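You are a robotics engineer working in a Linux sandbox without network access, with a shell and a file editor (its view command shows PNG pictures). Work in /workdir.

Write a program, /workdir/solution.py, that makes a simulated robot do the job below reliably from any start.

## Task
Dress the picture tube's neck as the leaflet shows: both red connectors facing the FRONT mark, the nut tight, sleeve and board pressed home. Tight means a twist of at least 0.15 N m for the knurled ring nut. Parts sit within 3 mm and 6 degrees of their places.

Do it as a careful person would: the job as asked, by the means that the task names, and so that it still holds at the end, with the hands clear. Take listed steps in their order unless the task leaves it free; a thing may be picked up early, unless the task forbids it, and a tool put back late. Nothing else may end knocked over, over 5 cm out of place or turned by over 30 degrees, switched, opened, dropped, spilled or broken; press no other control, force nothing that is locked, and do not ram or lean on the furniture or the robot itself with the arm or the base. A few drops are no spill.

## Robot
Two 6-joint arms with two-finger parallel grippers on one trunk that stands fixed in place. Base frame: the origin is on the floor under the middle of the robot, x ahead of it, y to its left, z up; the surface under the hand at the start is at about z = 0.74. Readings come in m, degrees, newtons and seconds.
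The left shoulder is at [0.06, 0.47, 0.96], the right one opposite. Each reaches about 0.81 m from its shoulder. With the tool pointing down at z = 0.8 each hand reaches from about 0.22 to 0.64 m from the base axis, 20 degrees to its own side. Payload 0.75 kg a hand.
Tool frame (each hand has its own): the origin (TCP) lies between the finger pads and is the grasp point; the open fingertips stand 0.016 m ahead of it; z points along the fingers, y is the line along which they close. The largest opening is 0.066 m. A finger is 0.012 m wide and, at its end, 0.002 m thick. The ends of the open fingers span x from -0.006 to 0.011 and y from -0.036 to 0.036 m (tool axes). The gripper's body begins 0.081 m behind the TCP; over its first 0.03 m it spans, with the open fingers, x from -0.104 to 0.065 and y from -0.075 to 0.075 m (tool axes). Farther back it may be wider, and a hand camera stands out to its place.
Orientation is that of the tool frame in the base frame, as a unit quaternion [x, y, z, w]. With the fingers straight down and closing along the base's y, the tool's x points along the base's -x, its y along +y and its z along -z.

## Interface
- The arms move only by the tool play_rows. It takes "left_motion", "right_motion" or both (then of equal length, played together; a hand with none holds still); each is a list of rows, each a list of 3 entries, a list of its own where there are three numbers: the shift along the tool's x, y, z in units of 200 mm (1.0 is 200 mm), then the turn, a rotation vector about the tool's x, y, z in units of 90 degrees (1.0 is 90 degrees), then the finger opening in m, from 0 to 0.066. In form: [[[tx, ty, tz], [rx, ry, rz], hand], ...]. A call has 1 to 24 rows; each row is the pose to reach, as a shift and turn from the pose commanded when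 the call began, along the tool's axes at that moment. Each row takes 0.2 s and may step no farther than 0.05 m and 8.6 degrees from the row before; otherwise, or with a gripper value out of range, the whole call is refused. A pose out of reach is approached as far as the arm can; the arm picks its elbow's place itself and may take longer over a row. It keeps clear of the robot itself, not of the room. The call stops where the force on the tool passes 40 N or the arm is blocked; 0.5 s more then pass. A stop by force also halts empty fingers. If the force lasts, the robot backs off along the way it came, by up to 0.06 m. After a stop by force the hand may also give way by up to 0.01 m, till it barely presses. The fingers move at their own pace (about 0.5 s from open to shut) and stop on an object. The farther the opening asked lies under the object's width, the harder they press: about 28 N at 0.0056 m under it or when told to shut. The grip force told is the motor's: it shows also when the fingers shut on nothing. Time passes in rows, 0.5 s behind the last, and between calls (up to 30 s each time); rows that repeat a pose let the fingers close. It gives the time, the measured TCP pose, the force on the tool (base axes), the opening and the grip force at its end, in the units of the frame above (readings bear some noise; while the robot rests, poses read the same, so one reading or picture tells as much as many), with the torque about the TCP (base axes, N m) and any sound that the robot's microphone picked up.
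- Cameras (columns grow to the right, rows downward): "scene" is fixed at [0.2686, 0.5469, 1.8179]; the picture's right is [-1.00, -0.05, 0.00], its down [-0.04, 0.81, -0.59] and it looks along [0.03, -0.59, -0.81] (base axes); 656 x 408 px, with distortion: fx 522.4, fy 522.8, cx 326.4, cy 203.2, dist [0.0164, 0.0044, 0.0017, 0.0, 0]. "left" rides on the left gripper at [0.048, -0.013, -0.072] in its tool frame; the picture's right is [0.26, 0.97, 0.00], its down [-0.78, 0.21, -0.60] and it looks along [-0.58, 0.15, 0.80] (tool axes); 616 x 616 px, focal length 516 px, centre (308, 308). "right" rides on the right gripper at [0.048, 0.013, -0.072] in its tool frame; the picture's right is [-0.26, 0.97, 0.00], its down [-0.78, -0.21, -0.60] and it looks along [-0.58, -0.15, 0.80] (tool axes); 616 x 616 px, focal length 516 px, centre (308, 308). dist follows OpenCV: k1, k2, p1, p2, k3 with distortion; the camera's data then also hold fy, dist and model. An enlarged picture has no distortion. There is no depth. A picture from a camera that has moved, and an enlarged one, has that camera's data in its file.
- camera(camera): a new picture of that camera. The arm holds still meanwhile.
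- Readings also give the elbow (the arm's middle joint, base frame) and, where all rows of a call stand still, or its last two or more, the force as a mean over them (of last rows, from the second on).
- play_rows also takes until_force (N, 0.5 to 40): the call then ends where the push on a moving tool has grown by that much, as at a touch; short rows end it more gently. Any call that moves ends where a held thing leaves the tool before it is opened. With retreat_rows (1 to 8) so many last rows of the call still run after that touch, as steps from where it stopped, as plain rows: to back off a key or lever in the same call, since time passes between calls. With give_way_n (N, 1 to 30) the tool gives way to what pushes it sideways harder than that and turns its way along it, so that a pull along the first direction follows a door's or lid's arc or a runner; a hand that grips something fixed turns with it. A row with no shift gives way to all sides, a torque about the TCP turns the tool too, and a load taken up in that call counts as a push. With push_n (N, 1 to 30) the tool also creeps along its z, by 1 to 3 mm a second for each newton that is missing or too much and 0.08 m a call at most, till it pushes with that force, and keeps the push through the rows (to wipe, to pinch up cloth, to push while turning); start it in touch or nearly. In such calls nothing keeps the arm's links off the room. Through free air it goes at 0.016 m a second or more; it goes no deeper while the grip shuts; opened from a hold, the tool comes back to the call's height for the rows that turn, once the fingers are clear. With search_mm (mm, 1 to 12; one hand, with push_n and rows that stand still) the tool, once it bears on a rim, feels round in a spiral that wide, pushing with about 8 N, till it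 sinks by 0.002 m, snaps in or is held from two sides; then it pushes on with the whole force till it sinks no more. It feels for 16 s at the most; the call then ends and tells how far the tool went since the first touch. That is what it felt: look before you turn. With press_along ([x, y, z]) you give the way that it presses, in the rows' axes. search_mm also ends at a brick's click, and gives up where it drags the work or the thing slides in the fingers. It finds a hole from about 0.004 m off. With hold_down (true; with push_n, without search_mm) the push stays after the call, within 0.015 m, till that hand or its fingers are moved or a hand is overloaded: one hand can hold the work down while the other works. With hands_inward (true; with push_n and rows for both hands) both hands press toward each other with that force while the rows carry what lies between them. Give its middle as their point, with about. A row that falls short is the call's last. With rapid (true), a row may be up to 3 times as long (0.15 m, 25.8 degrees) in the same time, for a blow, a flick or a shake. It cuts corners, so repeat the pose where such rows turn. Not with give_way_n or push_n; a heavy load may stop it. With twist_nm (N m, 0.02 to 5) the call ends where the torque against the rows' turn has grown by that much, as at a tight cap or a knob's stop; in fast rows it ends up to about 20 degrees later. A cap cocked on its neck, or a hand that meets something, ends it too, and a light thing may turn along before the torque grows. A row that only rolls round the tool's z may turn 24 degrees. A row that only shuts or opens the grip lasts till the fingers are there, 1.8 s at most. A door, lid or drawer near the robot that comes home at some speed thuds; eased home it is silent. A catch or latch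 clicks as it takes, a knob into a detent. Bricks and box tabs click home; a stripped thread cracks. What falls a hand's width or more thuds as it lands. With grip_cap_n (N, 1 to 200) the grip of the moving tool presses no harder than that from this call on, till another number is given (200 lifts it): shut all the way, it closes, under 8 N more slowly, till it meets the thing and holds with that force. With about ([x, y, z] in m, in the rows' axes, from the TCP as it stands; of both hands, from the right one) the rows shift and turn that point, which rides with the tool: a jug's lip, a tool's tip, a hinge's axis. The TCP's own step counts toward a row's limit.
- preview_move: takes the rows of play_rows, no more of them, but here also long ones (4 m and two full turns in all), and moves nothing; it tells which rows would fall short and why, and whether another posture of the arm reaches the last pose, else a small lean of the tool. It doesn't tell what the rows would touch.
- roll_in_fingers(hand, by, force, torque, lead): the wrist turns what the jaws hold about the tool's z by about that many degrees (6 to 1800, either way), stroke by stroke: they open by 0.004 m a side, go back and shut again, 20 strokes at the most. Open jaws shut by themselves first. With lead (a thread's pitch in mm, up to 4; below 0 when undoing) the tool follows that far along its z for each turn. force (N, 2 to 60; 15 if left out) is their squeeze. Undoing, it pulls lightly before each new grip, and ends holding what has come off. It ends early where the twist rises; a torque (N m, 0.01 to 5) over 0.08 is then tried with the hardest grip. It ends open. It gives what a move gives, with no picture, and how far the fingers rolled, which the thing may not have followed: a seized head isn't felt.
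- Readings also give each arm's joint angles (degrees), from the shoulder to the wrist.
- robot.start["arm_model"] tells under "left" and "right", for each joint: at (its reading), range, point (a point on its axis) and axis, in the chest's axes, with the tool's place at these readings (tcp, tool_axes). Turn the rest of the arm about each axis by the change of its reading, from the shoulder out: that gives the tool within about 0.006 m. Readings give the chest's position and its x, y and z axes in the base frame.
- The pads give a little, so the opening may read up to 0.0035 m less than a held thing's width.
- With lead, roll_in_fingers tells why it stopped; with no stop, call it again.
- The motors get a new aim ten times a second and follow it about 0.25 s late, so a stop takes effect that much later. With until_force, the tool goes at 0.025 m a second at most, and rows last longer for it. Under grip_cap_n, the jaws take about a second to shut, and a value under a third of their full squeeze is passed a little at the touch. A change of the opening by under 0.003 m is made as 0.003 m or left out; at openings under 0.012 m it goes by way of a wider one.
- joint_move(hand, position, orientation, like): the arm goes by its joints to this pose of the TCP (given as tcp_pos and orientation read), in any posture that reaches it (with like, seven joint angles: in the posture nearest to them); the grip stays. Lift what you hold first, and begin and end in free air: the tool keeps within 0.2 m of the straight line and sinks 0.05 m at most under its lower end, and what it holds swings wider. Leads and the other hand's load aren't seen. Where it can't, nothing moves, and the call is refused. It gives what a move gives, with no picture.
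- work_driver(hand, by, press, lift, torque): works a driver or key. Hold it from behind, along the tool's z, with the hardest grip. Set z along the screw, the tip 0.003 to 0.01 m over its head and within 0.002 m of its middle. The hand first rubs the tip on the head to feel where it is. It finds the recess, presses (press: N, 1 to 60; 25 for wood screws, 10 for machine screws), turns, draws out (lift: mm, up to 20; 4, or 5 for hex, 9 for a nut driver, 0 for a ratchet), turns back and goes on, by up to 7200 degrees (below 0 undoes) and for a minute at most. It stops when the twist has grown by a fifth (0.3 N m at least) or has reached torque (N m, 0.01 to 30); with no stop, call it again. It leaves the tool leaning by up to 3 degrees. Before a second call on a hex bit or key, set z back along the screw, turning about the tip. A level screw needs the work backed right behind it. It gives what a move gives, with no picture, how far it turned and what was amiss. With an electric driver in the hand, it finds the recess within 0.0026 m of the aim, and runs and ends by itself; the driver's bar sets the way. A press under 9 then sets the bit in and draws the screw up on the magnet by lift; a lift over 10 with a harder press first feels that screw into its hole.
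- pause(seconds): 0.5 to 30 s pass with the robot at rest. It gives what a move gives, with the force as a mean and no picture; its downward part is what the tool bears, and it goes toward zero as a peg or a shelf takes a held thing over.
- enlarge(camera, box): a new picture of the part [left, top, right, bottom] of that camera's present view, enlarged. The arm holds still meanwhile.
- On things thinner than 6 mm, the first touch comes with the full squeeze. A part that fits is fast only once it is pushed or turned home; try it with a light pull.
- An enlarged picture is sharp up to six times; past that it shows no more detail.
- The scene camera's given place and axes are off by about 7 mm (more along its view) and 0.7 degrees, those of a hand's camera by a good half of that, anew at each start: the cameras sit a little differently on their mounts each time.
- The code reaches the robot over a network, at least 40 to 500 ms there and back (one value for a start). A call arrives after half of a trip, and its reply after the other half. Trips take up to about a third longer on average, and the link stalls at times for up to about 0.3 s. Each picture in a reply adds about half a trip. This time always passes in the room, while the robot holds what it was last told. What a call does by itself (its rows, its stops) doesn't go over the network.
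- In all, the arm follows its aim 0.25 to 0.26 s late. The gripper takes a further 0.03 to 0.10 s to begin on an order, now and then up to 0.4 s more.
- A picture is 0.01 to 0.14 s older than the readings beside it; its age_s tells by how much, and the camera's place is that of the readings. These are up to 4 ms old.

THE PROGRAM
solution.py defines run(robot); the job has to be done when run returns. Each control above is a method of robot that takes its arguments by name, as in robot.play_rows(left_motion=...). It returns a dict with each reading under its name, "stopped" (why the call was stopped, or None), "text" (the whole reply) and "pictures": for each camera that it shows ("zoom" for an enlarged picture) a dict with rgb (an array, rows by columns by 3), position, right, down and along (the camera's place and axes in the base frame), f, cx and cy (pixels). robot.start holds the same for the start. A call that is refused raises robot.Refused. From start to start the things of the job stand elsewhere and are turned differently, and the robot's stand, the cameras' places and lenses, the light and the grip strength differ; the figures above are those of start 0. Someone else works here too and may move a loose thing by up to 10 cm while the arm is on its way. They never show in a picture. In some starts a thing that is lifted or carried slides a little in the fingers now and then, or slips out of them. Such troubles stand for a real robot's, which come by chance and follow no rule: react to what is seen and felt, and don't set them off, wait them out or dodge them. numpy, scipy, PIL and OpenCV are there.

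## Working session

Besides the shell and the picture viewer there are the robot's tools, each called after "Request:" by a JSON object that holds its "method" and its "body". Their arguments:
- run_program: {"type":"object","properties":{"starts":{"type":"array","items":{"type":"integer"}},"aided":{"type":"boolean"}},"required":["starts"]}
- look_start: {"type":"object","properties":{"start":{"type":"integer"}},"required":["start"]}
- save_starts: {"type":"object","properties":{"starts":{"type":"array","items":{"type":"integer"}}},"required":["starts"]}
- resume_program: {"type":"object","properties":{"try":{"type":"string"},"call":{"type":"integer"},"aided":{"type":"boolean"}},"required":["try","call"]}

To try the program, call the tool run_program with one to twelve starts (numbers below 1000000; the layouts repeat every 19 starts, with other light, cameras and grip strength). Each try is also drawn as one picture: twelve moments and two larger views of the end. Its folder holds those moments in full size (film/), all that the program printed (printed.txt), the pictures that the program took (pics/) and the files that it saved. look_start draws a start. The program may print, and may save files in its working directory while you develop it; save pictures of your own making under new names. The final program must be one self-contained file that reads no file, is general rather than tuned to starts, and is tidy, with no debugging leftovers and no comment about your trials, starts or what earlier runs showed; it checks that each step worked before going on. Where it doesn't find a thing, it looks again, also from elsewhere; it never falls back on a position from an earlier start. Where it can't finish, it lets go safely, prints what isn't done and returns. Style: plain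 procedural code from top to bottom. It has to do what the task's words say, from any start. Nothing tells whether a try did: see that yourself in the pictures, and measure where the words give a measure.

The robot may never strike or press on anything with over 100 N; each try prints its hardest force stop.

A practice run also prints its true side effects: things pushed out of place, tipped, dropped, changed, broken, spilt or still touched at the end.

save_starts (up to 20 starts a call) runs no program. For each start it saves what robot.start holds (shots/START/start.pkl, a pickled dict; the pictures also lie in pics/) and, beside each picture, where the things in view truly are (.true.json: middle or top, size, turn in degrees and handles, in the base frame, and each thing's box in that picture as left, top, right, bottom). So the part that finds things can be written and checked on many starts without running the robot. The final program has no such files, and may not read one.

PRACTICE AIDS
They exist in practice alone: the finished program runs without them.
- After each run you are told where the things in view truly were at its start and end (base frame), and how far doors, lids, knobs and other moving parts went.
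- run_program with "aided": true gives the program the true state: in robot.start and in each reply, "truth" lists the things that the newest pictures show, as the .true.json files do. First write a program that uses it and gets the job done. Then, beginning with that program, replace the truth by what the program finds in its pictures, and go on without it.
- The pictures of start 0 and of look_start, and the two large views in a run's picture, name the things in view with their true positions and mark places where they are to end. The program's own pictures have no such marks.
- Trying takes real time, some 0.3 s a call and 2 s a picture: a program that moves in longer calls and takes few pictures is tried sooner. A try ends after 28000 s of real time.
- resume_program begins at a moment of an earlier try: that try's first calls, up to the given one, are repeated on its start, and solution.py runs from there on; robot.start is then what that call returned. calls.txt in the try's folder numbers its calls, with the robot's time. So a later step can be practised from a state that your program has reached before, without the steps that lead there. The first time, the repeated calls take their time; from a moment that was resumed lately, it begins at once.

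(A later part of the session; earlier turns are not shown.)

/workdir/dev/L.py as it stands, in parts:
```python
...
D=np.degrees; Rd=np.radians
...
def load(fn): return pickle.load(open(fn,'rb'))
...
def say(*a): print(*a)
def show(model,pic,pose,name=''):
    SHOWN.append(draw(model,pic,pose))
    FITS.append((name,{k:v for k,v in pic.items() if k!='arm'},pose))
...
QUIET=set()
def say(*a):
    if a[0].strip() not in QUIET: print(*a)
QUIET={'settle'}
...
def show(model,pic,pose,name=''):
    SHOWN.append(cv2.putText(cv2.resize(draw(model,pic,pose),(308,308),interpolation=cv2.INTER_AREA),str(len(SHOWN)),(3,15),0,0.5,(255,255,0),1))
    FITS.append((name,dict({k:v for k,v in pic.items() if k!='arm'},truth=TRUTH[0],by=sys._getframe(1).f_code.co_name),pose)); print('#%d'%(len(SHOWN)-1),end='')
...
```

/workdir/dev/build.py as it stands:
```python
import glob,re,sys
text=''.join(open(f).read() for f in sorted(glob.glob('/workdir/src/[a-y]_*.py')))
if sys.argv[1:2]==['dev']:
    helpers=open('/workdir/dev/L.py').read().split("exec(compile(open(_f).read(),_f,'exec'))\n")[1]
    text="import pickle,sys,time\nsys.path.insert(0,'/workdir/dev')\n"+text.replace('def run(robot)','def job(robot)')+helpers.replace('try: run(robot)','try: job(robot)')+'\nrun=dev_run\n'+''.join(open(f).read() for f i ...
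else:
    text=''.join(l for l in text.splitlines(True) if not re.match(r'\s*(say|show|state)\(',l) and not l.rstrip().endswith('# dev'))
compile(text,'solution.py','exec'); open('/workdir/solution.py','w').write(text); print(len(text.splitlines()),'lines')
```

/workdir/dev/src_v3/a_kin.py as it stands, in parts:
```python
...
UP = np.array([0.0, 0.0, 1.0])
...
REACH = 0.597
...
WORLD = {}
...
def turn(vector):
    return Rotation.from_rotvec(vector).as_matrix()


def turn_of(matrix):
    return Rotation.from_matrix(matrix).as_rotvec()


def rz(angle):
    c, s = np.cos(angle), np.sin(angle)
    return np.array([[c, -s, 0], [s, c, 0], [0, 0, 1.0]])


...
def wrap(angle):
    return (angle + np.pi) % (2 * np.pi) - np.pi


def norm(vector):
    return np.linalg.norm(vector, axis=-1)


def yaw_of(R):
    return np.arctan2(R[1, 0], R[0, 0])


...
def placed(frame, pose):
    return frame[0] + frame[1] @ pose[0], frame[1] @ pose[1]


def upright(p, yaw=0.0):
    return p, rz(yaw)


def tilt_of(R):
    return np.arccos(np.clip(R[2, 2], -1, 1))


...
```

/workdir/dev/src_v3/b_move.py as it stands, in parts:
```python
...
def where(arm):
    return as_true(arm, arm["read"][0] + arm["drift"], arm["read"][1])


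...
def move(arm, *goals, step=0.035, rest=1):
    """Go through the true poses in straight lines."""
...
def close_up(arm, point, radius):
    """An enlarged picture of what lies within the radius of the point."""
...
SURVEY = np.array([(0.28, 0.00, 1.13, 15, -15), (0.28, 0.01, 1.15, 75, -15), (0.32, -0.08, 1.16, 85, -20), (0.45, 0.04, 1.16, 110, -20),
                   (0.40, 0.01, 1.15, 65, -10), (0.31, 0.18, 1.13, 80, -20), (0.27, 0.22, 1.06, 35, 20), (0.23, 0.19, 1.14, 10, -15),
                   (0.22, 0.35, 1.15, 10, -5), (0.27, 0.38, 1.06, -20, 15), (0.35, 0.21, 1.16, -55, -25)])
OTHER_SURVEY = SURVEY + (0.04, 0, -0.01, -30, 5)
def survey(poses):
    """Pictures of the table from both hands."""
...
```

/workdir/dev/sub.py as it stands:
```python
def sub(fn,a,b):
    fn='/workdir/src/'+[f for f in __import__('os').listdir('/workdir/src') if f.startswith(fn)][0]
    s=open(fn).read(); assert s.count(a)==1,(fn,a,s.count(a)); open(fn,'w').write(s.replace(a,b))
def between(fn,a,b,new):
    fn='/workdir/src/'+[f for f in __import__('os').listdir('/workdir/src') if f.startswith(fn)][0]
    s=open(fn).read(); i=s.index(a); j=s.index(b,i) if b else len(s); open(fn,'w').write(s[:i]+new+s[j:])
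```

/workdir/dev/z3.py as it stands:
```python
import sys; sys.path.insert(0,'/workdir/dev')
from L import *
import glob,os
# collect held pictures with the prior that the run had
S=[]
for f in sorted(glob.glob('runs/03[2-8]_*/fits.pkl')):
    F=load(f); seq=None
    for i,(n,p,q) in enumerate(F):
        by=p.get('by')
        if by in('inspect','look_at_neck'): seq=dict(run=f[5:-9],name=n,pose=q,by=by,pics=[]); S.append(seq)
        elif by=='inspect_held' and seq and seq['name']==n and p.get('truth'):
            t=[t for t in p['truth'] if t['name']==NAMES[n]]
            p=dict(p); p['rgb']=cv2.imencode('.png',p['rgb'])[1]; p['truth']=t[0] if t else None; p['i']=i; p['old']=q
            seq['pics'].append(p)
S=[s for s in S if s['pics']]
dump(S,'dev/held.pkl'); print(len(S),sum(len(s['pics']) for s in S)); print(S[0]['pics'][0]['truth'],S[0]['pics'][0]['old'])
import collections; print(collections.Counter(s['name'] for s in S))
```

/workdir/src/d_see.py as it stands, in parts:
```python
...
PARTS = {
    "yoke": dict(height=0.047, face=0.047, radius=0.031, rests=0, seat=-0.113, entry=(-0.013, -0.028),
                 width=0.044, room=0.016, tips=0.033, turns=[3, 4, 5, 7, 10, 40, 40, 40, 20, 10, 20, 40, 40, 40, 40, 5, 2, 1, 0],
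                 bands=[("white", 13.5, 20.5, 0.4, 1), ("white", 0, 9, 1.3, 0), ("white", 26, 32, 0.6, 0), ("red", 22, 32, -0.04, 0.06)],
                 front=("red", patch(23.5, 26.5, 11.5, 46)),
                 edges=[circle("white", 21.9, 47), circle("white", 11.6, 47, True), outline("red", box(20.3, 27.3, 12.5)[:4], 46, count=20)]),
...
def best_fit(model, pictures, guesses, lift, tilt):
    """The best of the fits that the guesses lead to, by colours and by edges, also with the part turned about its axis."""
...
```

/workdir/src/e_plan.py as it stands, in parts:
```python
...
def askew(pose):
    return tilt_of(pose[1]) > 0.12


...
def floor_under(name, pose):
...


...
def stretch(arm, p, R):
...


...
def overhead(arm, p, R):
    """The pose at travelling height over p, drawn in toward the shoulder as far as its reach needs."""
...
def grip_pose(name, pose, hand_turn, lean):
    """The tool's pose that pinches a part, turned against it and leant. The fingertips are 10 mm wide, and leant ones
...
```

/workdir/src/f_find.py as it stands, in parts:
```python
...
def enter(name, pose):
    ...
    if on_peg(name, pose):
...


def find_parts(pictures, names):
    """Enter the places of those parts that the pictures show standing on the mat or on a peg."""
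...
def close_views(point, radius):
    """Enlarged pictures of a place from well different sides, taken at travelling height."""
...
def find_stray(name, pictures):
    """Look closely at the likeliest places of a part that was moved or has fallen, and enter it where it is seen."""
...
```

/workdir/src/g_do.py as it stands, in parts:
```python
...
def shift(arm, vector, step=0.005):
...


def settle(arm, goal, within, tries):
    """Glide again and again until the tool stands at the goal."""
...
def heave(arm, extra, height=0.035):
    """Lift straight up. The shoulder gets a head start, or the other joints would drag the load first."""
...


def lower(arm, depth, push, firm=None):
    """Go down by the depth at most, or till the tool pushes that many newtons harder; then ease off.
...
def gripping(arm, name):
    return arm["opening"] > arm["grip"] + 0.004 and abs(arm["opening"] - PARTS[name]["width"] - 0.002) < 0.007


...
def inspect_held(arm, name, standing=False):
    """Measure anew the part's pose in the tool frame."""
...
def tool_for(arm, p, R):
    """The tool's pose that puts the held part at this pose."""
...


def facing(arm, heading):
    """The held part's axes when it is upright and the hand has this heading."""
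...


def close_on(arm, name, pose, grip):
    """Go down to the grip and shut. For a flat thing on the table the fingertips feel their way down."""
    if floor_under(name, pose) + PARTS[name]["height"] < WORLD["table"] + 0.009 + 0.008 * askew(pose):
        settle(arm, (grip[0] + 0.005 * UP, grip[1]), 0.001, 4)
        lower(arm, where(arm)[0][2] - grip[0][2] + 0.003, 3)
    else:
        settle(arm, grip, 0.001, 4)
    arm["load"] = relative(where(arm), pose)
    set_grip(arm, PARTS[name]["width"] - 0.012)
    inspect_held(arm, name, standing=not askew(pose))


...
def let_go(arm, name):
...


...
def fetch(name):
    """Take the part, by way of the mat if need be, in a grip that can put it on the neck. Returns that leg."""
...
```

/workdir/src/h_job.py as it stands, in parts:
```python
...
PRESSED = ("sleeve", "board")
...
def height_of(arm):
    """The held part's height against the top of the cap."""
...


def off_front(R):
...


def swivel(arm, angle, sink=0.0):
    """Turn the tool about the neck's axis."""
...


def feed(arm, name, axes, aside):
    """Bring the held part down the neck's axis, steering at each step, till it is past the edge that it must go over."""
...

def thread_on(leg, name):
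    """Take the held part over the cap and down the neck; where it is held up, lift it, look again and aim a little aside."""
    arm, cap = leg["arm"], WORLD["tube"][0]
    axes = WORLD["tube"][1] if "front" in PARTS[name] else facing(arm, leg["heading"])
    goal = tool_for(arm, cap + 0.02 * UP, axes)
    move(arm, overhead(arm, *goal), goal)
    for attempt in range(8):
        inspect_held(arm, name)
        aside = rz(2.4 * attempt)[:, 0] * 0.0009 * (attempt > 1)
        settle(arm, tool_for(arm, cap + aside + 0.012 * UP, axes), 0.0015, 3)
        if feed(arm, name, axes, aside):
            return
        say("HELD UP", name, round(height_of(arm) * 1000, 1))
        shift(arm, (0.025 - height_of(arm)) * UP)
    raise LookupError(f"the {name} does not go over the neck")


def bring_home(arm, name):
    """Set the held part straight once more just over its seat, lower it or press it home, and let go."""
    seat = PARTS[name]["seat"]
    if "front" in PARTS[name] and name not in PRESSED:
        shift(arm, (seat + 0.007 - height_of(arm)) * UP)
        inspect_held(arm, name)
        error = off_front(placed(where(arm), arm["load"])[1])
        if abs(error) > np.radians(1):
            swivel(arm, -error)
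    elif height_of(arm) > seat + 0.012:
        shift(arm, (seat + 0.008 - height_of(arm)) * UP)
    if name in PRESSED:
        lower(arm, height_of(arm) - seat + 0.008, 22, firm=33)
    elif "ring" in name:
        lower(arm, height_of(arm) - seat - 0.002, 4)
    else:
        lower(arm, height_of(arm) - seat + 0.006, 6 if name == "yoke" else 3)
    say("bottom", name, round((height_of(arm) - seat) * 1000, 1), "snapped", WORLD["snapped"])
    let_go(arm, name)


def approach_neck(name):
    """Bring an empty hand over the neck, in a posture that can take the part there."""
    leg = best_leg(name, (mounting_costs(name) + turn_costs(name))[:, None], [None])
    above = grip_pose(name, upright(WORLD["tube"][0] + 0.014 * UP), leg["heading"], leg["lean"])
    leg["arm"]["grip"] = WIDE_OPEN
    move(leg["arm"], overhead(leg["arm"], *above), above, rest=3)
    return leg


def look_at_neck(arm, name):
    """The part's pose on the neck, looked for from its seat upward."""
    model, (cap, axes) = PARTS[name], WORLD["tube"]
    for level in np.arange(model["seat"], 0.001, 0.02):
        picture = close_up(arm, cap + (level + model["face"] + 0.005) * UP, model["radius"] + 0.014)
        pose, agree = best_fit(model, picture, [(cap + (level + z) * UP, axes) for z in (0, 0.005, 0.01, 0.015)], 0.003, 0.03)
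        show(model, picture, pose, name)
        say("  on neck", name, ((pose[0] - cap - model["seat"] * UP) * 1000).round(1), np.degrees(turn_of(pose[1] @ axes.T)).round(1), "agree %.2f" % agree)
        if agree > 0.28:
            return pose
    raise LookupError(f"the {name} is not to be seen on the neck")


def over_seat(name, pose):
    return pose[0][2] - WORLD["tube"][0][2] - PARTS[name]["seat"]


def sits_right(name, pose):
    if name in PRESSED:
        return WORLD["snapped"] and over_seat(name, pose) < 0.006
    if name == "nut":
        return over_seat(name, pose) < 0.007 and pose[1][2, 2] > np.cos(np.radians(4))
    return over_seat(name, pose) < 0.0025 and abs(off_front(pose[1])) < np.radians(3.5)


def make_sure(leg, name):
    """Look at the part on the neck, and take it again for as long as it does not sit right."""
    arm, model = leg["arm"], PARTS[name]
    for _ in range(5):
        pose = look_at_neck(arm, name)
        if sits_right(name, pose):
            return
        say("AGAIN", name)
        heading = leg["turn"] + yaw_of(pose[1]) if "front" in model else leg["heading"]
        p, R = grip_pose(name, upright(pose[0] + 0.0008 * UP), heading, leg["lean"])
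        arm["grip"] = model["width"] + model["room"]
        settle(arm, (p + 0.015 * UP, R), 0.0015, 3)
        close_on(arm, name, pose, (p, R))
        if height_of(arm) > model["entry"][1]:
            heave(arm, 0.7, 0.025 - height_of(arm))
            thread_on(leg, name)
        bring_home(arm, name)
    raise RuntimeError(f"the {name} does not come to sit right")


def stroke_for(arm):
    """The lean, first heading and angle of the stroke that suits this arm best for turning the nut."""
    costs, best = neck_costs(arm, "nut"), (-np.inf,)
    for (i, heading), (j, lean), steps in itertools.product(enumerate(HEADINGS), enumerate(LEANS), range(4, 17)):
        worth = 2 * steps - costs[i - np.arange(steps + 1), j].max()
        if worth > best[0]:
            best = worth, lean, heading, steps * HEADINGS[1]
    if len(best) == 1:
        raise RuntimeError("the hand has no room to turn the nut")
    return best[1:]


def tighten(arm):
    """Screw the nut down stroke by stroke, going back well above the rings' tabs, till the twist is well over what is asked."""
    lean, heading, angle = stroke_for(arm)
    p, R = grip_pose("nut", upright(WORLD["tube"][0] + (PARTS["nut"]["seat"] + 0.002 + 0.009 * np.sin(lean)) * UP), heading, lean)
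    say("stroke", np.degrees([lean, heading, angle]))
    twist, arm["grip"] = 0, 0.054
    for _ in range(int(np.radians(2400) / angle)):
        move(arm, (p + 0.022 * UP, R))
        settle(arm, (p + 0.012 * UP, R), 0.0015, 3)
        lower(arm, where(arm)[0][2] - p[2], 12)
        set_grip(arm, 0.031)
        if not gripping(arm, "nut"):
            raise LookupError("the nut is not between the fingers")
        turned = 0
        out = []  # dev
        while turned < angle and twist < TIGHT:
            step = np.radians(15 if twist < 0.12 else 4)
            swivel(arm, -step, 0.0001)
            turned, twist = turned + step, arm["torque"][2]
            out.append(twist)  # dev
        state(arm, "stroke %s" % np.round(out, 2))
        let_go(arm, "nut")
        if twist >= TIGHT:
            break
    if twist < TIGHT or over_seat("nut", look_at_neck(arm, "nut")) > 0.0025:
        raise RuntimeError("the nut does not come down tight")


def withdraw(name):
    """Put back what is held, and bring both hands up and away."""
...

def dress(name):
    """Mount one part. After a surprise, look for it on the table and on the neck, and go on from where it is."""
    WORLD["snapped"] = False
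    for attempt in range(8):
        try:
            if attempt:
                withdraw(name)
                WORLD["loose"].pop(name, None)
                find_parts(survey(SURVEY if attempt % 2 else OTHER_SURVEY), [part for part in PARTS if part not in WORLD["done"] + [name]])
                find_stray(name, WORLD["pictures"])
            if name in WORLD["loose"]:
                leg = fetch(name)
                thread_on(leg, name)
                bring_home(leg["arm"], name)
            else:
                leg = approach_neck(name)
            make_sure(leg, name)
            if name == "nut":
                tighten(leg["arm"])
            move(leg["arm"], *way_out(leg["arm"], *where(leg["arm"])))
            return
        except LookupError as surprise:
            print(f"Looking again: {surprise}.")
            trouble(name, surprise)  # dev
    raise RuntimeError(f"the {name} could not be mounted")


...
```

```bash
cd /workdir; cat > /tmp/ed2.py <<'E'
import sys; sys.path.insert(0,'/workdir/dev')
from sub import *
sub('g','''For a flat thing on the table the fingertips feel their way down."""
    if floor_under(name, pose) + PARTS[name]["height"] < WORLD["table"] + 0.009 + 0.008 * askew(pose):''','''For a ring that lies on the table the fingertips feel their way down."""
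    if "ring" in name and floor_under(name, pose) < WORLD["table"] + 0.012:''')
sub('g','arm["opening"] > arm["grip"] + 0.004 and abs(arm["opening"] - PARTS[name]["width"] - 0.002) < 0.007','arm["opening"] > arm["grip"] + 0.003 and abs(arm["opening"] - PARTS[name]["width"]) < 0.008')
between('h','def thread_on','def approach_neck','''def thread_on(leg, name):
    """Take the held part over the cap and down the neck. Where an edge holds it up or tips it, lift it and aim a little aside."""
    arm, model, cap, aside = leg["arm"], PARTS[name], WORLD["tube"][0], np.zeros(3)
    axes = WORLD["tube"][1] if "front" in model else facing(arm, leg["heading"])
    goal = tool_for(arm, cap + 0.02 * UP, axes)
    move(arm, overhead(arm, *goal), goal)
    for attempt in range(8):
        inspect_held(arm, name)
        if max(stretch(arm, *tool_for(arm, cap + z * UP, axes)) for z in (0.012, model["seat"])) > REACH + 0.005:
            raise LookupError(f"the {name} has moved in the fingers so that the neck is out of reach")
        settle(arm, tool_for(arm, cap + aside + 0.012 * UP, axes), 0.0015, 3)
        through = feed(arm, name, axes, aside)
        inspect_held(arm, name)
        pose = placed(where(arm), arm["load"])
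        if through and height_of(arm) < model["entry"][1] + 0.002 and not askew(pose):
            return
        say("HELD UP", name, round(height_of(arm) * 1000, 1), "tilt %.0f" % np.degrees(tilt_of(pose[1])))
        low_side = pose[1][:, 2] * (1, 1, 0)
        if norm(low_side) > 0.06:
            aside = aside - 0.0007 * low_side / norm(low_side)
        elif attempt:
            aside = 0.0009 * rz(2.4 * attempt)[:, 0]
        shift(arm, (0.025 - height_of(arm)) * UP)
    raise LookupError(f"the {name} does not go over the neck")


def on_neck(name, pictures):
    """The part's pose on the neck, at its seat or caught higher up."""
    model, (cap, axes) = PARTS[name], WORLD["tube"]
    guesses = [(cap + z * UP, axes) for z in np.arange(model["seat"], 0.003, 0.005)]
    guesses += [(cap + (model["entry"][0] - 0.005) * UP, turn(0.3 * rz(a)[:, 0]) @ axes) for a in np.arange(8) * np.pi / 4]
    pose, agree = best_fit(model, pictures, guesses, 0.003, 0.03)
    show(model, pictures[0], pose, name)
    say("  on neck", name, ((pose[0] - cap - model["seat"] * UP) * 1000).round(1), np.degrees(turn_of(pose[1] @ axes.T)).round(1), "agree %.2f" % agree)
    if agree < 0.25 or norm((pose[0] - cap)[:2]) > 0.007:
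        raise LookupError(f"the {name} is not to be seen on the neck")
    return pose


def look_at_neck(arm, name, height):
    """The pose of the part that the hand has just let go at this height against the cap."""
    model = PARTS[name]
    return on_neck(name, [close_up(arm, WORLD["tube"][0] + (height + model["face"]) * UP, model["radius"] + 0.014)])


def bring_home(arm, name):
    """Set the held part straight once more just over its seat, lower it or press it home, and let go. Returns its pose."""
    seat = PARTS[name]["seat"]
    if height_of(arm) > seat + 0.012:
        shift(arm, (seat + 0.008 - height_of(arm)) * UP)
        inspect_held(arm, name)
    error = off_front(placed(where(arm), arm["load"])[1])
    if "front" in PARTS[name] and name not in PRESSED and abs(error) > np.radians(1):
        swivel(arm, -error)
    if name in PRESSED:
        lower(arm, height_of(arm) - seat + 0.008, 22, firm=33)
    elif "ring" in name:
        lower(arm, height_of(arm) - seat - 0.002, 4)
    else:
        lower(arm, height_of(arm) - seat + 0.006, 6 if name == "yoke" else 3)
    height = height_of(arm)
    say("bottom", name, round((height - seat) * 1000, 1), "snapped", WORLD["snapped"])
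    let_go(arm, name)
    return look_at_neck(arm, name, height)


''')
between('h','''def look_at_neck(arm, name):''','def over_seat','')
between('h','def make_sure','def stroke_for','''def make_sure(leg, name, pose):
    """Take the part on the neck again for as long as it does not sit right."""
    arm, model = leg["arm"], PARTS[name]
    for _ in range(5):
        if sits_right(name, pose):
            return
        if askew(pose):
            raise LookupError(f"the {name} hangs askew")
        say("AGAIN", name)
        hand_turn = leg["turn"] if "front" in model else leg["heading"] - yaw_of(pose[1])
        p, R = grip_pose(name, (pose[0] + 0.0008 * UP, pose[1]), hand_turn, leg["lean"])
        arm["grip"] = model["width"] + model["room"]
        settle(arm, (p + 0.015 * UP, R), 0.0015, 3)
        close_on(arm, name, pose, (p, R))
        if height_of(arm) > model["entry"][1]:
            heave(arm, 0.7, 0.025 - height_of(arm))
            thread_on(leg, name)
        elif "front" in model and name not in PRESSED:
            heave(arm, 0.3, 0.006)
            inspect_held(arm, name)
        pose = bring_home(arm, name)
    raise RuntimeError(f"the {name} does not come to sit right")


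''')
sub('h','''    lean, heading, angle = stroke_for(arm)
    p, R = grip_pose("nut", upright(WORLD["tube"][0] + (PARTS["nut"]["seat"] + 0.002 + 0.009 * np.sin(lean)) * UP), heading, lean)''','''    (lean, heading, angle), seat = stroke_for(arm), PARTS["nut"]["seat"]
    p, R = grip_pose("nut", upright(WORLD["tube"][0] + (seat + 0.0025) * UP), heading, lean)''')
sub('h','look_at_neck(arm, "nut"))','look_at_neck(arm, "nut", seat))')
between('h','def dress','            if name == "nut":\n                tighten','''def find_again(name, poses):
    """Look for the part on the table, else on the neck. Returns its pose there; one that hangs askew counts as loose."""
    model = PARTS[name]
    withdraw(name)
    WORLD["loose"].pop(name, None)
    find_parts(survey(poses), [part for part in PARTS if part not in WORLD["done"] + [name]])
    find_stray(name, WORLD["pictures"])
    if name in WORLD["loose"]:
        return WORLD["loose"][name]
    pose = on_neck(name, close_views(WORLD["tube"][0] + (model["seat"] / 2 + model["face"]) * UP, model["radius"] + 0.03))
    if askew(pose):
        enter(name, pose)
    return pose


def dress(name):
    """Mount one part. After a surprise, look for it again and go on from where it is."""
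    WORLD["snapped"] = False
    for attempt in range(8):
        try:
            if attempt or name not in WORLD["loose"]:
                pose = find_again(name, SURVEY if attempt % 2 else OTHER_SURVEY)
            if name in WORLD["loose"]:
                leg = fetch(name)
                thread_on(leg, name)
                pose = bring_home(leg["arm"], name)
            else:
                leg = approach_neck(name)
            make_sure(leg, name, pose)
''')
E
python3 /tmp/ed2.py; python3 dev/build.py dev; cat dev/v2.py; sed -i "s/by in('inspect','look_at_neck')/by in('inspect','look_at_neck','on_neck')/" dev/z3.py
cat > dev/z10.py <<'E'
import sys; sys.path.insert(0,'/workdir/dev')
from L import *
S=load('dev/neck.pkl'); out={}; ims=[]; t0=time.time()
for s in S[int(sys.argv[1])::2]:
    p=dict(s['pic']); t=p['truth']; n=s['name']; model=PARTS[n]
    if s['run'] in('038_start42','038_start44','038_start49') and n=='orange ring' and s['i']!=36: continue
    p['rgb']=cv2.imdecode(p['rgb'],1); WORLD['tube']=s['tube']; QUIET.add('on neck'); show=lambda *a:0
    there=t and t['centre'][2]>0.85
    try: q=on_neck(n,[p])
    except LookupError:
        if there: print('MISSED',s['run'],s['i'],n,t)
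        continue
    if not there: print('FALSE',s['run'],s['i'],n,t); continue
    ye=D(wrap(2*(yaw_of(q[1])-Rd(t['yaw']-90)))/2) if 'front' in model else 0
    ze=(q[0][2]+model['height']/2-t['centre'][2]-s['tube'][0][2]+0.9467)*1000; te=D(tilt_of(q[1]))-min(t['tilt'],180-t['tilt'])
    out.setdefault(n,[]).append((ye,ze,te))
    if abs(ye)>2 or abs(ze-1)>2 or abs(te)>3: print(s['run'],s['i'],n,t['yaw'],t['tilt'],'yaw err %.1f z err %.1f tilt err %.1f'%(ye,ze,te))
for n,v in out.items():
    v=np.array(v); print(n,len(v),'mean',v.mean(0).round(2),'sd',v.std(0).round(2))
print(time.time()-t0)
E
export OMP_NUM_THREADS=1; python3 dev/z10.py 0 >/tmp/o0 & python3 dev/z10.py 1 >/tmp/o1; wait; cat /tmp/o0 /tmp/o1
```

```text
1567 lines
import sys; sys.path.insert(0,'/workdir/dev')
from L import *
import glob
for fn in sorted(glob.glob('/workdir/dev/w??.pkl')):
    if len(sys.argv)>1 and fn[-6:-4] not in sys.argv[1:]: continue
    ARMS.clear(); WORLD.clear(); load_world(fn); t0=time.time(); WORLD['done']=[]; balance(WORLD['pictures'])
    cap=WORLD['tube'][0]
    for a in ARMS.values(): a['knows_neck']=norm((cap-a['shoulder'])[:2])<0.66
    out=[]
    for name in PARTS:
        legs=[]
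        if __import__('os').environ.get('ONLY','') not in name: del WORLD['loose'][name]; WORLD['done'].append(name); continue
        try:
            for k in range(5):
                leg=plan(name); legs.append('%s%.0f/%.0f(%.0f)'%(leg['arm']['name'][0],D(leg['lean']),D(leg['turn']),leg['cost']))
                if leg['spot'] is None: break
                WORLD['loose'][name]=(leg['spot'],rz(leg['heading']-leg['turn']))
        except RuntimeError as e: legs.append('FAIL')
        del WORLD['loose'][name]; WORLD['done'].append(name)
        out.append(name[:3]+':'+'>'.join(legs))
    print(fn[-6:-4],*['%.2f'%norm((cap-a['shoulder'])[:2]) for a in ARMS.values()],' '.join(out),'%.0fs'%(time.time()-t0),flush=True)
#0#1#2#3#4#5#6#7#8#9#10#11#12#13#14#15#16#17#18#19#20#21#22#23#24#25032_start47 22 orange ring -89.0 0 yaw err 49.5 z err 0.8 tilt err 1.4
#26#27#28#29#30#31#32#33032_start51 37 green ring -89.0 0 yaw err 46.8 z err 1.7 tilt err 1.4
#34#35#36#37#38#39#40#41#42#43#44#45#46#47#48#49#50#51#52#53#54#55#56#57#58#59#60#61#62#63#64#65#66#67#68#69#70#71#72#73#74#75#76#77#78#79#80#81#82#83#84#85#86#87#88#89#90#91#92#93#94#95#96#97#98#99#100#101#102#103#104#105#106MISSED 038_start42 36 orange ring {'name': 'purity ring', 'centre': [0.454, -0.01, 0.908], 'size': [0.044, 0.051, 0.004], 'yaw': -86.0, 'tilt': 22, 'foot_top_z': [0.894, 0.922]}
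#107#108#109#110#111#112#113#114038_start52 25 orange ring -88.0 0 yaw err -2.3 z err 0.7 tilt err 1.2
#115#116#117#118#119038_start54 25 orange ring -97.0 0 yaw err 11.4 z err 1.0 tilt err 0.4
#120#121#122#123#124#125#126#127#128#129yoke 21 mean [-0.45  1.8   0.59] sd [0.85 0.4  0.33]
orange ring 20 mean [3.12 1.05 0.45] sd [10.93  0.35  0.35]
green ring 18 mean [2.57 0.99 0.5 ] sd [10.74  0.42  0.35]
nut 24 mean [0.   0.35 0.28] sd [0.   0.36 0.16]
sleeve 9 mean [0.   1.47 1.25] sd [0.   0.41 0.79]
blue ring 6 mean [-0.16  0.79  0.44] sd [0.49 0.27 0.27]
board 5 mean [0.09 0.78 0.88] sd [0.37 0.43 0.17]
168.34497165679932
#0#1#2#3#4#5#6#7032_start41 47 board -90.0 0 yaw err 0.3 z err 3.1 tilt err 2.4
#8#9#10#11032_start42 54 board -91.0 0 yaw err -3.4 z err 0.5 tilt err 0.5
#12#13#14#15#16#17#18#19032_start45 48 board -134.0 0 yaw err 2.2 z err 3.8 tilt err 1.4
#20#21#22#23#24#25#26#27#28032_start48 30 green ring -87.0 0 yaw err 49.1 z err 1.2 tilt err 1.3
#29#30MISSED 032_start49 15 yoke {'name': 'deflection yoke', 'centre': [0.509, -0.06, 0.856], 'size': [0.062, 0.062, 0.047], 'yaw': -89.0, 'tilt': 0, 'foot_top_z': [0.833, 0.88]}
#31#32#33#34#35#36#37#38#39#40#41#42#43#44#45034_start26 51 green ring -134.0 0 yaw err 49.8 z err 0.4 tilt err 0.4
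#46#47#48#49#50#51#52#53#54#55#56#57#58#59#60#61#62#63#64#65#66#67#68#69#70#71#72#73#74#75#76#77#78#79#80#81#82#83#84#85#86#87#88#89#90#91#92#93#94#95#96#97#98#99#100#101034_start56 21 orange ring -89.0 15 yaw err -2.2 z err 1.1 tilt err 1.8
#102#103#104#105#106#107#108#109#110#111#112#113#114#115038_start52 68 board -90.0 0 yaw err -0.3 z err -1.7 tilt err 1.9
#116#117#118#119#120#121#122#123#124#125#126#127sleeve 20 mean [0.   1.48 1.23] sd [0.   0.37 0.89]
blue ring 19 mean [0.05 0.73 0.69] sd [0.46 0.49 0.43]
nut 23 mean [0.   0.52 0.25] sd [0.   0.52 0.13]
board 16 mean [0.38 1.24 1.01] sd [1.27 1.2  0.53]
yoke 9 mean [-0.41  1.88  0.55] sd [0.83 0.17 0.26]
orange ring 8 mean [-0.47  1.1   0.72] sd [0.93 0.27 0.6 ]
green ring 6 mean [16.63  0.76  0.51] sd [23.21  0.3   0.37]
156.47941207885742
```

```bash
cd /workdir && wc -l src/* && cat src/d_see.py
```

```text
  142 src/a_kin.py
  148 src/b_move.py
  102 src/c_cal.py
  249 src/d_see.py
  209 src/e_plan.py
  174 src/f_find.py
  185 src/g_do.py
  261 src/h_job.py
 1470 total


# ---------------------------------------------------------------- the parts, and finding them in pictures
# Each part's frame lies in the middle of its underside, x toward its front. Model sizes are in mm.

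def circle(colour, radius, z, inward=False, centre=(0, 0), count=72, side=0):
    """A face's round edge: points, directions off the face and along the edge. side 1 or -1: its near or far half only."""
    a = np.arange(count) * 2 * np.pi / count
    out = np.c_[np.cos(a), np.sin(a), 0 * a]
    return dict(colour=colour, at=(out * radius + [*centre, z]) / 1000, off=-out if inward else out, along=np.cross(UP, out), side=side)


def outline(colour, corners, z, angle=0, count=12, side=0):
    """A face's straight edges through corners listed counter-clockwise."""
    corners = np.c_[corners, np.full(len(corners), z)] @ rz(np.radians(angle)).T / 1000
    share = np.linspace(0.15, 0.85, count)[:, None]
    along = np.repeat(np.diff(corners, axis=0), count, 0)
    along /= norm(along)[:, None]
    return dict(colour=colour, at=np.concatenate([a + share * (b - a) for a, b in zip(corners, corners[1:])]),
                off=np.cross(along, UP), along=along, side=side)


def box(x0, x1, y):
    return [(x0, -y), (x1, -y), (x1, y), (x0, y), (x0, -y)]


def patch(x0, x1, y, z, angles=(0,)):
    grid = np.array([(x, w, z) for x in np.linspace(x0, x1, 3) for w in np.linspace(-y, y, 9)]) / 1000
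    return np.concatenate([grid @ rz(np.radians(a)).T for a in angles])


def magnet_ring(colour, seat):
    return dict(height=0.004, face=0.004, radius=0.031, rests=0.018, seat=seat, entry=(-0.034, seat + 0.008),
                width=0.044, room=0.016, tips=0.0007, turns=[3, 4, 5, 7] + [np.inf] * 11 + [6, 2, 1, 0],
                bands=[(colour, 16.5, 20.5, 0.3, 1), (colour, 0, 12, 0.6, 0), (colour, 26, 32, 0.6, 0.1)],
                front=(colour, patch(24.5, 29.5, 2.5, 4, (-25, 25))),
                edges=[circle(colour, 21.9, 0, side=1), circle(colour, 21.9, 4, side=-1),
                       circle(colour, 15.1, 0, True, side=1), circle(colour, 15.1, 4, True, side=-1)]
                + [outline(colour, box(23, 30.3, 3.0)[:4], z, a, 10, side) for a in (-25, 25) for z, side in ((0.4, 1), (3.6, -1))])


# In the leaflet's order. face: height of the face that is searched for; rests: its support's height over the mat;
# seat: its place under the top of the tube's cap; entry: where it meets an edge on the way there, and is past it;
# width, room, tips: the width gripped, the extra opening, and the height that the fingertips go down to;
# turns: the cost of a grip turned 0, 10, ... 180 degrees against the part; bands: colour, radii, and its worst and best share there.
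PARTS = {
    "yoke": dict(height=0.047, face=0.047, radius=0.031, rests=0, seat=-0.113, entry=(-0.013, -0.028),
                 width=0.044, room=0.016, tips=0.033, turns=[3, 4, 5, 7, 10, 40, 40, 40, 20, 10, 20, 40, 40, 40, 40, 5, 2, 1, 0],
                 bands=[("white", 13.5, 20.5, 0.4, 1), ("white", 0, 9, 1.3, 0), ("white", 26, 32, 0.6, 0), ("red", 22, 32, -0.04, 0.06)],
                 front=("red", patch(23.5, 26.5, 11.5, 46)),
                 edges=[circle("white", 21.9, 47), circle("white", 11.6, 47, True), outline("red", box(20.3, 27.3, 12.5)[:4], 46, count=20)]),
    "sleeve": dict(height=0.032, face=0.010, radius=0.021, rests=0, seat=-0.066, entry=(-0.013, -0.028),
                   width=0.0286, room=0.016, tips=0.013, turns=[0] * 19,
                   bands=[("black", 0, 19, 0.5, 1), ("black", 25, 32, 0.7, 0), ("mat", 25, 34, -0.1, 0.5)],
                   edges=[circle("black", 20.5, 0, side=1), circle("black", 20.5, 10, side=-1), circle("black", 13.5, 32, side=-1),
                          circle("rim", 11.4, 32, True)]),
    "orange ring": magnet_ring("orange", -0.057),
    "blue ring": magnet_ring("blue", -0.053),
    "green ring": magnet_ring("green", -0.049),
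    "nut": dict(height=0.011, face=0.011, radius=0.021, rests=0, seat=-0.045, entry=(-0.034, -0.039),
                width=0.041, room=0.014, tips=0.003, turns=[0] * 19,
                bands=[("white", 16, 19.5, 0.3, 1), ("white", 0, 12, 0.7, 0), ("white", 25, 31, 0.5, 0)],
                edges=[circle("white", 20.5, 11), circle("white", 14.8, 11, True)]),
    "board": dict(height=0.028, face=0.028, radius=0.038, rests=0, seat=-0.012, entry=(0, -0.004),
                  width=0.028, room=0.012, tips=0.0205, turns=[0, 15, 30] + [np.inf] * 5 + [45, 30, 45] + [np.inf] * 5 + [30, 15, 0],
                  bands=[("white", 0, 12, 0.4, 1), ("white", 19, 25, 0.6, 0), ("red", 16, 28, 0, 0.07), ("green", 16, 30, -0.04, 0.12)],
                  front=("red", patch(18, 22, 11, 21)),
                  edges=[outline("steel", box(-15, 11, 13), 28), outline("red", box(16.2, 22.8, 11.8), 20.8, side=-1),
                         outline("red", box(16, 23, 12), 13, side=1)]
                  + [circle("white", 3.15, 13, centre=(x, y), count=16) for x in (-21, 21) for y in (-24, 24)]),
}
TUBE_HEIGHT = 0.206
LABEL = dict(front=None, edges=[outline("red", box(71, 87, 35), -198, count=16)])
# Each colour with its white taken out, and how much white a highlight may add to it.
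HUES = {"red": ((1, 0.02, 0), 0.6), "orange": ((1, 0.35, 0), 0.4), "blue": ((0, 0.32, 1), 0.6), "green": ((0, 1, 0.16), 0.6)}


def ramp(value, low, high):
    return np.clip((value - low) / (high - low), 0, 1)


def likeness(rgb, colour):
    """How well pixels fit a named colour, from 0 to 1."""
    red, green, blue = rgb[..., 0], rgb[..., 1], rgb[..., 2]
    most, least = np.maximum(np.maximum(red, green), blue), np.minimum(np.minimum(red, green), blue)
    if colour == "white":
        return ramp(least, 55, 80) * ramp(least / (most + 1), 0.62, 0.72) * ramp(red / (green + 1), 0.75, 0.85)
    if colour == "steel":
        return ramp(least, 25, 40) * ramp(least / (most + 1), 0.62, 0.72)
    if colour in ("black", "rim"):
        return ramp(most, 110, 85) * ramp(0.85 * most - least, 8, 3)
    if colour == "mat":
        return ramp(norm(rgb / (red + green + blue + 1)[..., None] - MAT / MAT.sum()), 0.07, 0.04) * ramp(most, 30, 50)
    hue, (wanted, palest) = (rgb - least[..., None]) / (most - least + 1)[..., None], HUES[colour]
    return ramp(norm(hue - np.float32(wanted)), 0.22, 0.14) * ramp(least / (most + 1), palest, palest - 0.1) * ramp(most, 18, 32)


def colours_at(picture, points):
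    """The picture's colours at a grid of points, and which of them it shows at all."""
    uv = np.clip(project(picture, points) - 0.5, -9, 9999).astype(np.float32)
    inside = (uv >= 0).all(-1) & (uv <= np.array(picture["rgb"].shape[1::-1]) - 1).all(-1)
    return cv2.remap(picture["rgb"].astype(np.float32), uv[..., 0], uv[..., 1], cv2.INTER_LINEAR), inside


def search(model, pictures, pose, span, cell):
    """Slide the model's pattern over the plane of its face around the pose. Returns the best pose and its votes."""
    p, R = pose
    xs, ys = (np.arange(-s - 0.035, s + 0.035, cell) for s in np.broadcast_to(span, 2))
    grid = p + np.stack(np.broadcast_arrays(xs[:, None], ys, model["face"]), -1) @ R.T
    steps = np.arange(-round(0.035 / cell), round(0.035 / cell) + 1) * cell * 1000
    radii, votes = np.hypot(steps[:, None], steps), 0
    for picture in pictures:
        (rgb, inside), score = colours_at(picture, grid), 1
        shown = {band[0]: likeness(rgb, band[0]) for band in model["bands"]}
        for colour, inner, outer, bad, good in model["bands"]:
            kernel = ((radii >= inner) & (radii <= outer)).astype(np.float32)
            share = np.where(inside, shown[colour], 0.3 * (good < bad)).astype(np.float32)
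            score = score * ramp(cv2.filter2D(share, -1, kernel / kernel.sum()), bad, good)
        votes = votes + score
    margin = len(steps) // 2
    votes = votes[margin:-margin, margin:-margin]
    i, j = np.unravel_index(votes.argmax(), votes.shape)
    return (p + R @ [xs[i + margin], ys[j + margin], 0], R), votes[i, j]


def spun(model, pictures, pose):
    """The pose, turned about its axis to where the pictures show the part's front."""
    if "front" not in model:
        return pose
    colour, points = model["front"]
    turns = np.array([pose[1] @ rz(a) for a in np.radians(np.arange(0, 360, 2))])
    grid = pose[0] + points @ turns.transpose(0, 2, 1)
    return pose[0], turns[sum(likeness(colours_at(picture, grid)[0], colour).mean(1) ** 2 for picture in pictures).argmax()]


def edge_planes(edge, picture, p, R, reach):
    """Look across a model edge for the real one. Returns its model points and the planes of sight they should lie in."""
    at, off, along = p + edge["at"] @ R.T, edge["off"] @ R.T, edge["along"] @ R.T
    sight = at - picture["eye"]
    step = max(0.7 * norm(sight).mean() / picture["f"], reach / 25)
    n = int(reach / step) + 6
    points = at[:, None] + off[:, None] * (np.arange(-n, n + 1) * step)[:, None]
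    samples = [colours_at(picture, points + along[:, None] * step * k) for k in (-2, -1, 0, 1, 2)]
    rgb = np.mean([s[0] for s in samples], 0)
    use = samples[2][1].all(1) & (edge["side"] * np.sum(off * sight, 1) <= 0)
    face = rgb[use, n - 1 - min(int(0.0009 / step), n - 1)]
    face = face[likeness(face, edge["colour"]) > 0.5]
    if len(face) < 4:
        return np.zeros((0, 3)), np.zeros((0, 3)), np.zeros(0)
    own = likeness(cv2.blur(rgb, (3, 1)), edge["colour"])
    rgb, face = np.sqrt(rgb + 2), np.sqrt(np.median(face, 0) + 2)
    means = cv2.blur(rgb, (3, 1))
    inner, outer = means[:, 1:-5], means[:, 5:-1]
    contrast = norm(inner - outer)
    if edge["colour"] in ("white", "rim"):
        contrast *= np.sum(inner - outer, -1) > 0
    border = own[:, :-6] * (1 if edge["colour"] == "rim" else 1 - own[:, 6:])
    alike = np.exp(-(norm(means[:, :-6] - face) / 2.5) ** 2) * (0.5 if edge["side"] else 1)
    score = np.minimum(contrast, 4) * np.maximum(alike, 0.8 * border) + 0.05 * contrast
    best, rows = score.argmax(1), np.arange(len(at))
    window = np.clip(best[:, None] + np.arange(-3, 4), 0, contrast.shape[1] - 1)
    slope = norm(np.diff(rgb[:, 2:-2], axis=1))
    slope = (slope[:, 1:] + slope[:, :-1])[rows[:, None], window] ** 2
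    shift = ((slope * window).sum(1) / (slope.sum(1) + 1e-9) + 3 - n) * step
    use &= score[rows, best] > (0.7 if edge["colour"] == "rim" else 1.3)
    normal = np.cross(sight + off * shift[:, None], along)
    normal /= norm(normal)[:, None]
    return (at - p)[use], normal[use], np.sum(normal * sight, 1)[use]


def fit(model, pictures, pose, lift=0.003, tilt=0.001):
    """Fit the model's edges to the pictures; lift and tilt say how far height and lean may stray from the pose.
    Returns the pose and the share of edge points that agree with it."""
    p, R = pose
    prior = np.array([0.02, 0.02, lift, tilt, tilt, 0.5 if "front" in model else 0.001]) ** -2
    for reach in (0.004, 0.003, 0.002, 0.0012, 0.0008):
        found = [edge_planes(edge, picture, p, R, reach) for edge in model["edges"] for picture in pictures]
        lever, normal, miss = (np.concatenate(column) for column in zip(*found))
        J, x = np.c_[normal, np.cross(lever, normal)], np.zeros(6)
        strayed = np.r_[p - pose[0], turn_of(R @ pose[1].T)]
        for scale in reach * np.array([0.6, 0.4, 0.3, 0.2, 0.15, 0.15]):
            weight = (1 + ((miss + J @ x) / scale) ** 2) ** -2 / (2 * scale) ** 2
            x = -np.linalg.solve(J.T @ (J * weight[:, None]) + np.diag(prior), J.T @ (weight * miss) + prior * strayed)
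        p, R = p + x[:3], turn(x[3:]) @ R
    expected = len(pictures) * sum(len(edge["at"]) / (1 + abs(edge["side"])) for edge in model["edges"])
    return (p, R), np.sum(np.abs(miss + J @ x) < 0.0003) / expected


def grain(picture, point, blur):
    """The direction of the edges at each pixel, as the vector of its doubled angle, spread by the blur (in m at the point)."""
    smooth = cv2.GaussianBlur(np.sqrt(picture["rgb"] + np.float32(2)), (0, 0), 1.5)
    gx, gy = (cv2.Sobel(smooth, -1, a, 1 - a, scale=1 / 8) for a in (1, 0))
    field = cv2.GaussianBlur(np.stack([gy * gy - gx * gx, -2 * gx * gy, gx * gx + gy * gy], -1).sum(2), (0, 0), 1)
    return cv2.GaussianBlur(field[..., :2] / (field[..., 2:] + 0.006), (0, 0), blur * picture["f"] / norm(point - picture["eye"]))


def support(model, picture, field, places, R):
    """How well the model's edges run along the picture's, whatever their colours, at each of the places."""
    at, off, along = (np.concatenate([edge[key] for edge in model["edges"]]) @ R.T for key in ("at", "off", "along"))
    side, middle = np.concatenate([np.full(len(edge["at"]), edge["side"]) for edge in model["edges"]]), places.mean(0)
    use = side * np.sum(off * (middle + at - picture["eye"]), 1) <= 0
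    u, v = (project(picture, middle + at[use] + 1e-4 * along[use]) - project(picture, middle + at[use])).T
    uv, angle = (project(picture, places[:, None] + at[use]) - 0.5).astype(np.float32), 2 * np.arctan2(v, u)
    seen = cv2.remap(field, uv[..., 0], uv[..., 1], cv2.INTER_LINEAR)
    return (seen[..., 0] @ np.cos(angle) + seen[..., 1] @ np.sin(angle)) / len(angle)


def best_fit(model, pictures, guesses, lift, tilt):
    """The best of the fits that the guesses lead to, by colours and by edges, also with the part turned about its axis."""
    fields = [grain(picture, guesses[0][0], 0.0003) for picture in pictures]

    def edges(p, R):
        return np.mean([support(model, picture, field, p[None], R) for picture, field in zip(pictures, fields)])

    def best_of(fits):
        return max(fits, key=lambda found: found[1] + edges(*found[0]))

    best = best_of(fit(model, pictures, guess, lift, tilt) for guess in guesses)
    if "front" not in model:
        return best
    p, R = best[0]
    turned = max(((p, R @ rz(a)) for a in np.radians(np.arange(0, 360, 2))), key=lambda pose: edges(*pose))
    return best_of([best] + [fit(model, pictures, guess, lift, tilt) for guess in (turned, spun(model, pictures, (p, R)))])


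def pose_in_fingers(model, picture, pose, standing):
    """Where a held part is, and how well its edges say so. It may have slid along the pads, spun or, unless it still
    stands on its support, swung between them; unchanged is likeliest."""
    (p, R), axes, steps = pose, picture["tool"][1], np.arange(-0.012, 0.0125, 0.001)
    lever, shifts = picture["tool"][0] + axes @ (0.004, 0, 0.013) - p, np.stack(np.broadcast_arrays(steps[:, None], 0, steps), -1).reshape(-1, 3)
    coarse, sharp = (grain(picture, p + lever, blur) for blur in (0.0005, 0.00025))

    def odds(places, R_new):
        slide, swing = norm(places + R_new @ R.T @ lever - p - lever), tilt_of(R.T @ R_new)
        return 1 - 0.13 * np.hypot(slide / 0.007, swing / 0.2) ** 0.5

    def worth(pose):
        return support(model, picture, sharp, pose[0][None], pose[1])[0] * odds(*pose)

    found, swings = [], [0] if standing else np.radians(np.arange(-24, 25, 3))
    for swing, spin in itertools.product(swings, np.radians(np.arange(-15, 16, 5)) if "front" in model else [0]):
        swung = turn(swing * axes[:, 1])
        places, R_new = p + lever - swung @ lever + shifts @ axes.T, swung @ R @ rz(spin)
        scores = support(model, picture, coarse, places, R_new) * odds(places, R_new)
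        found.append((scores.max(), (places[scores.argmax()], R_new)))
    moved = max(found, key=lambda f: f[0])[1]
    fits = [fit(model, [picture], start, 0.003, tilt)[0] for start in (pose, moved) for tilt in ([0.002] if standing else [0.002, 0.05])]
    best = max([pose, moved] + fits, key=worth)
    return best, worth(best)
```

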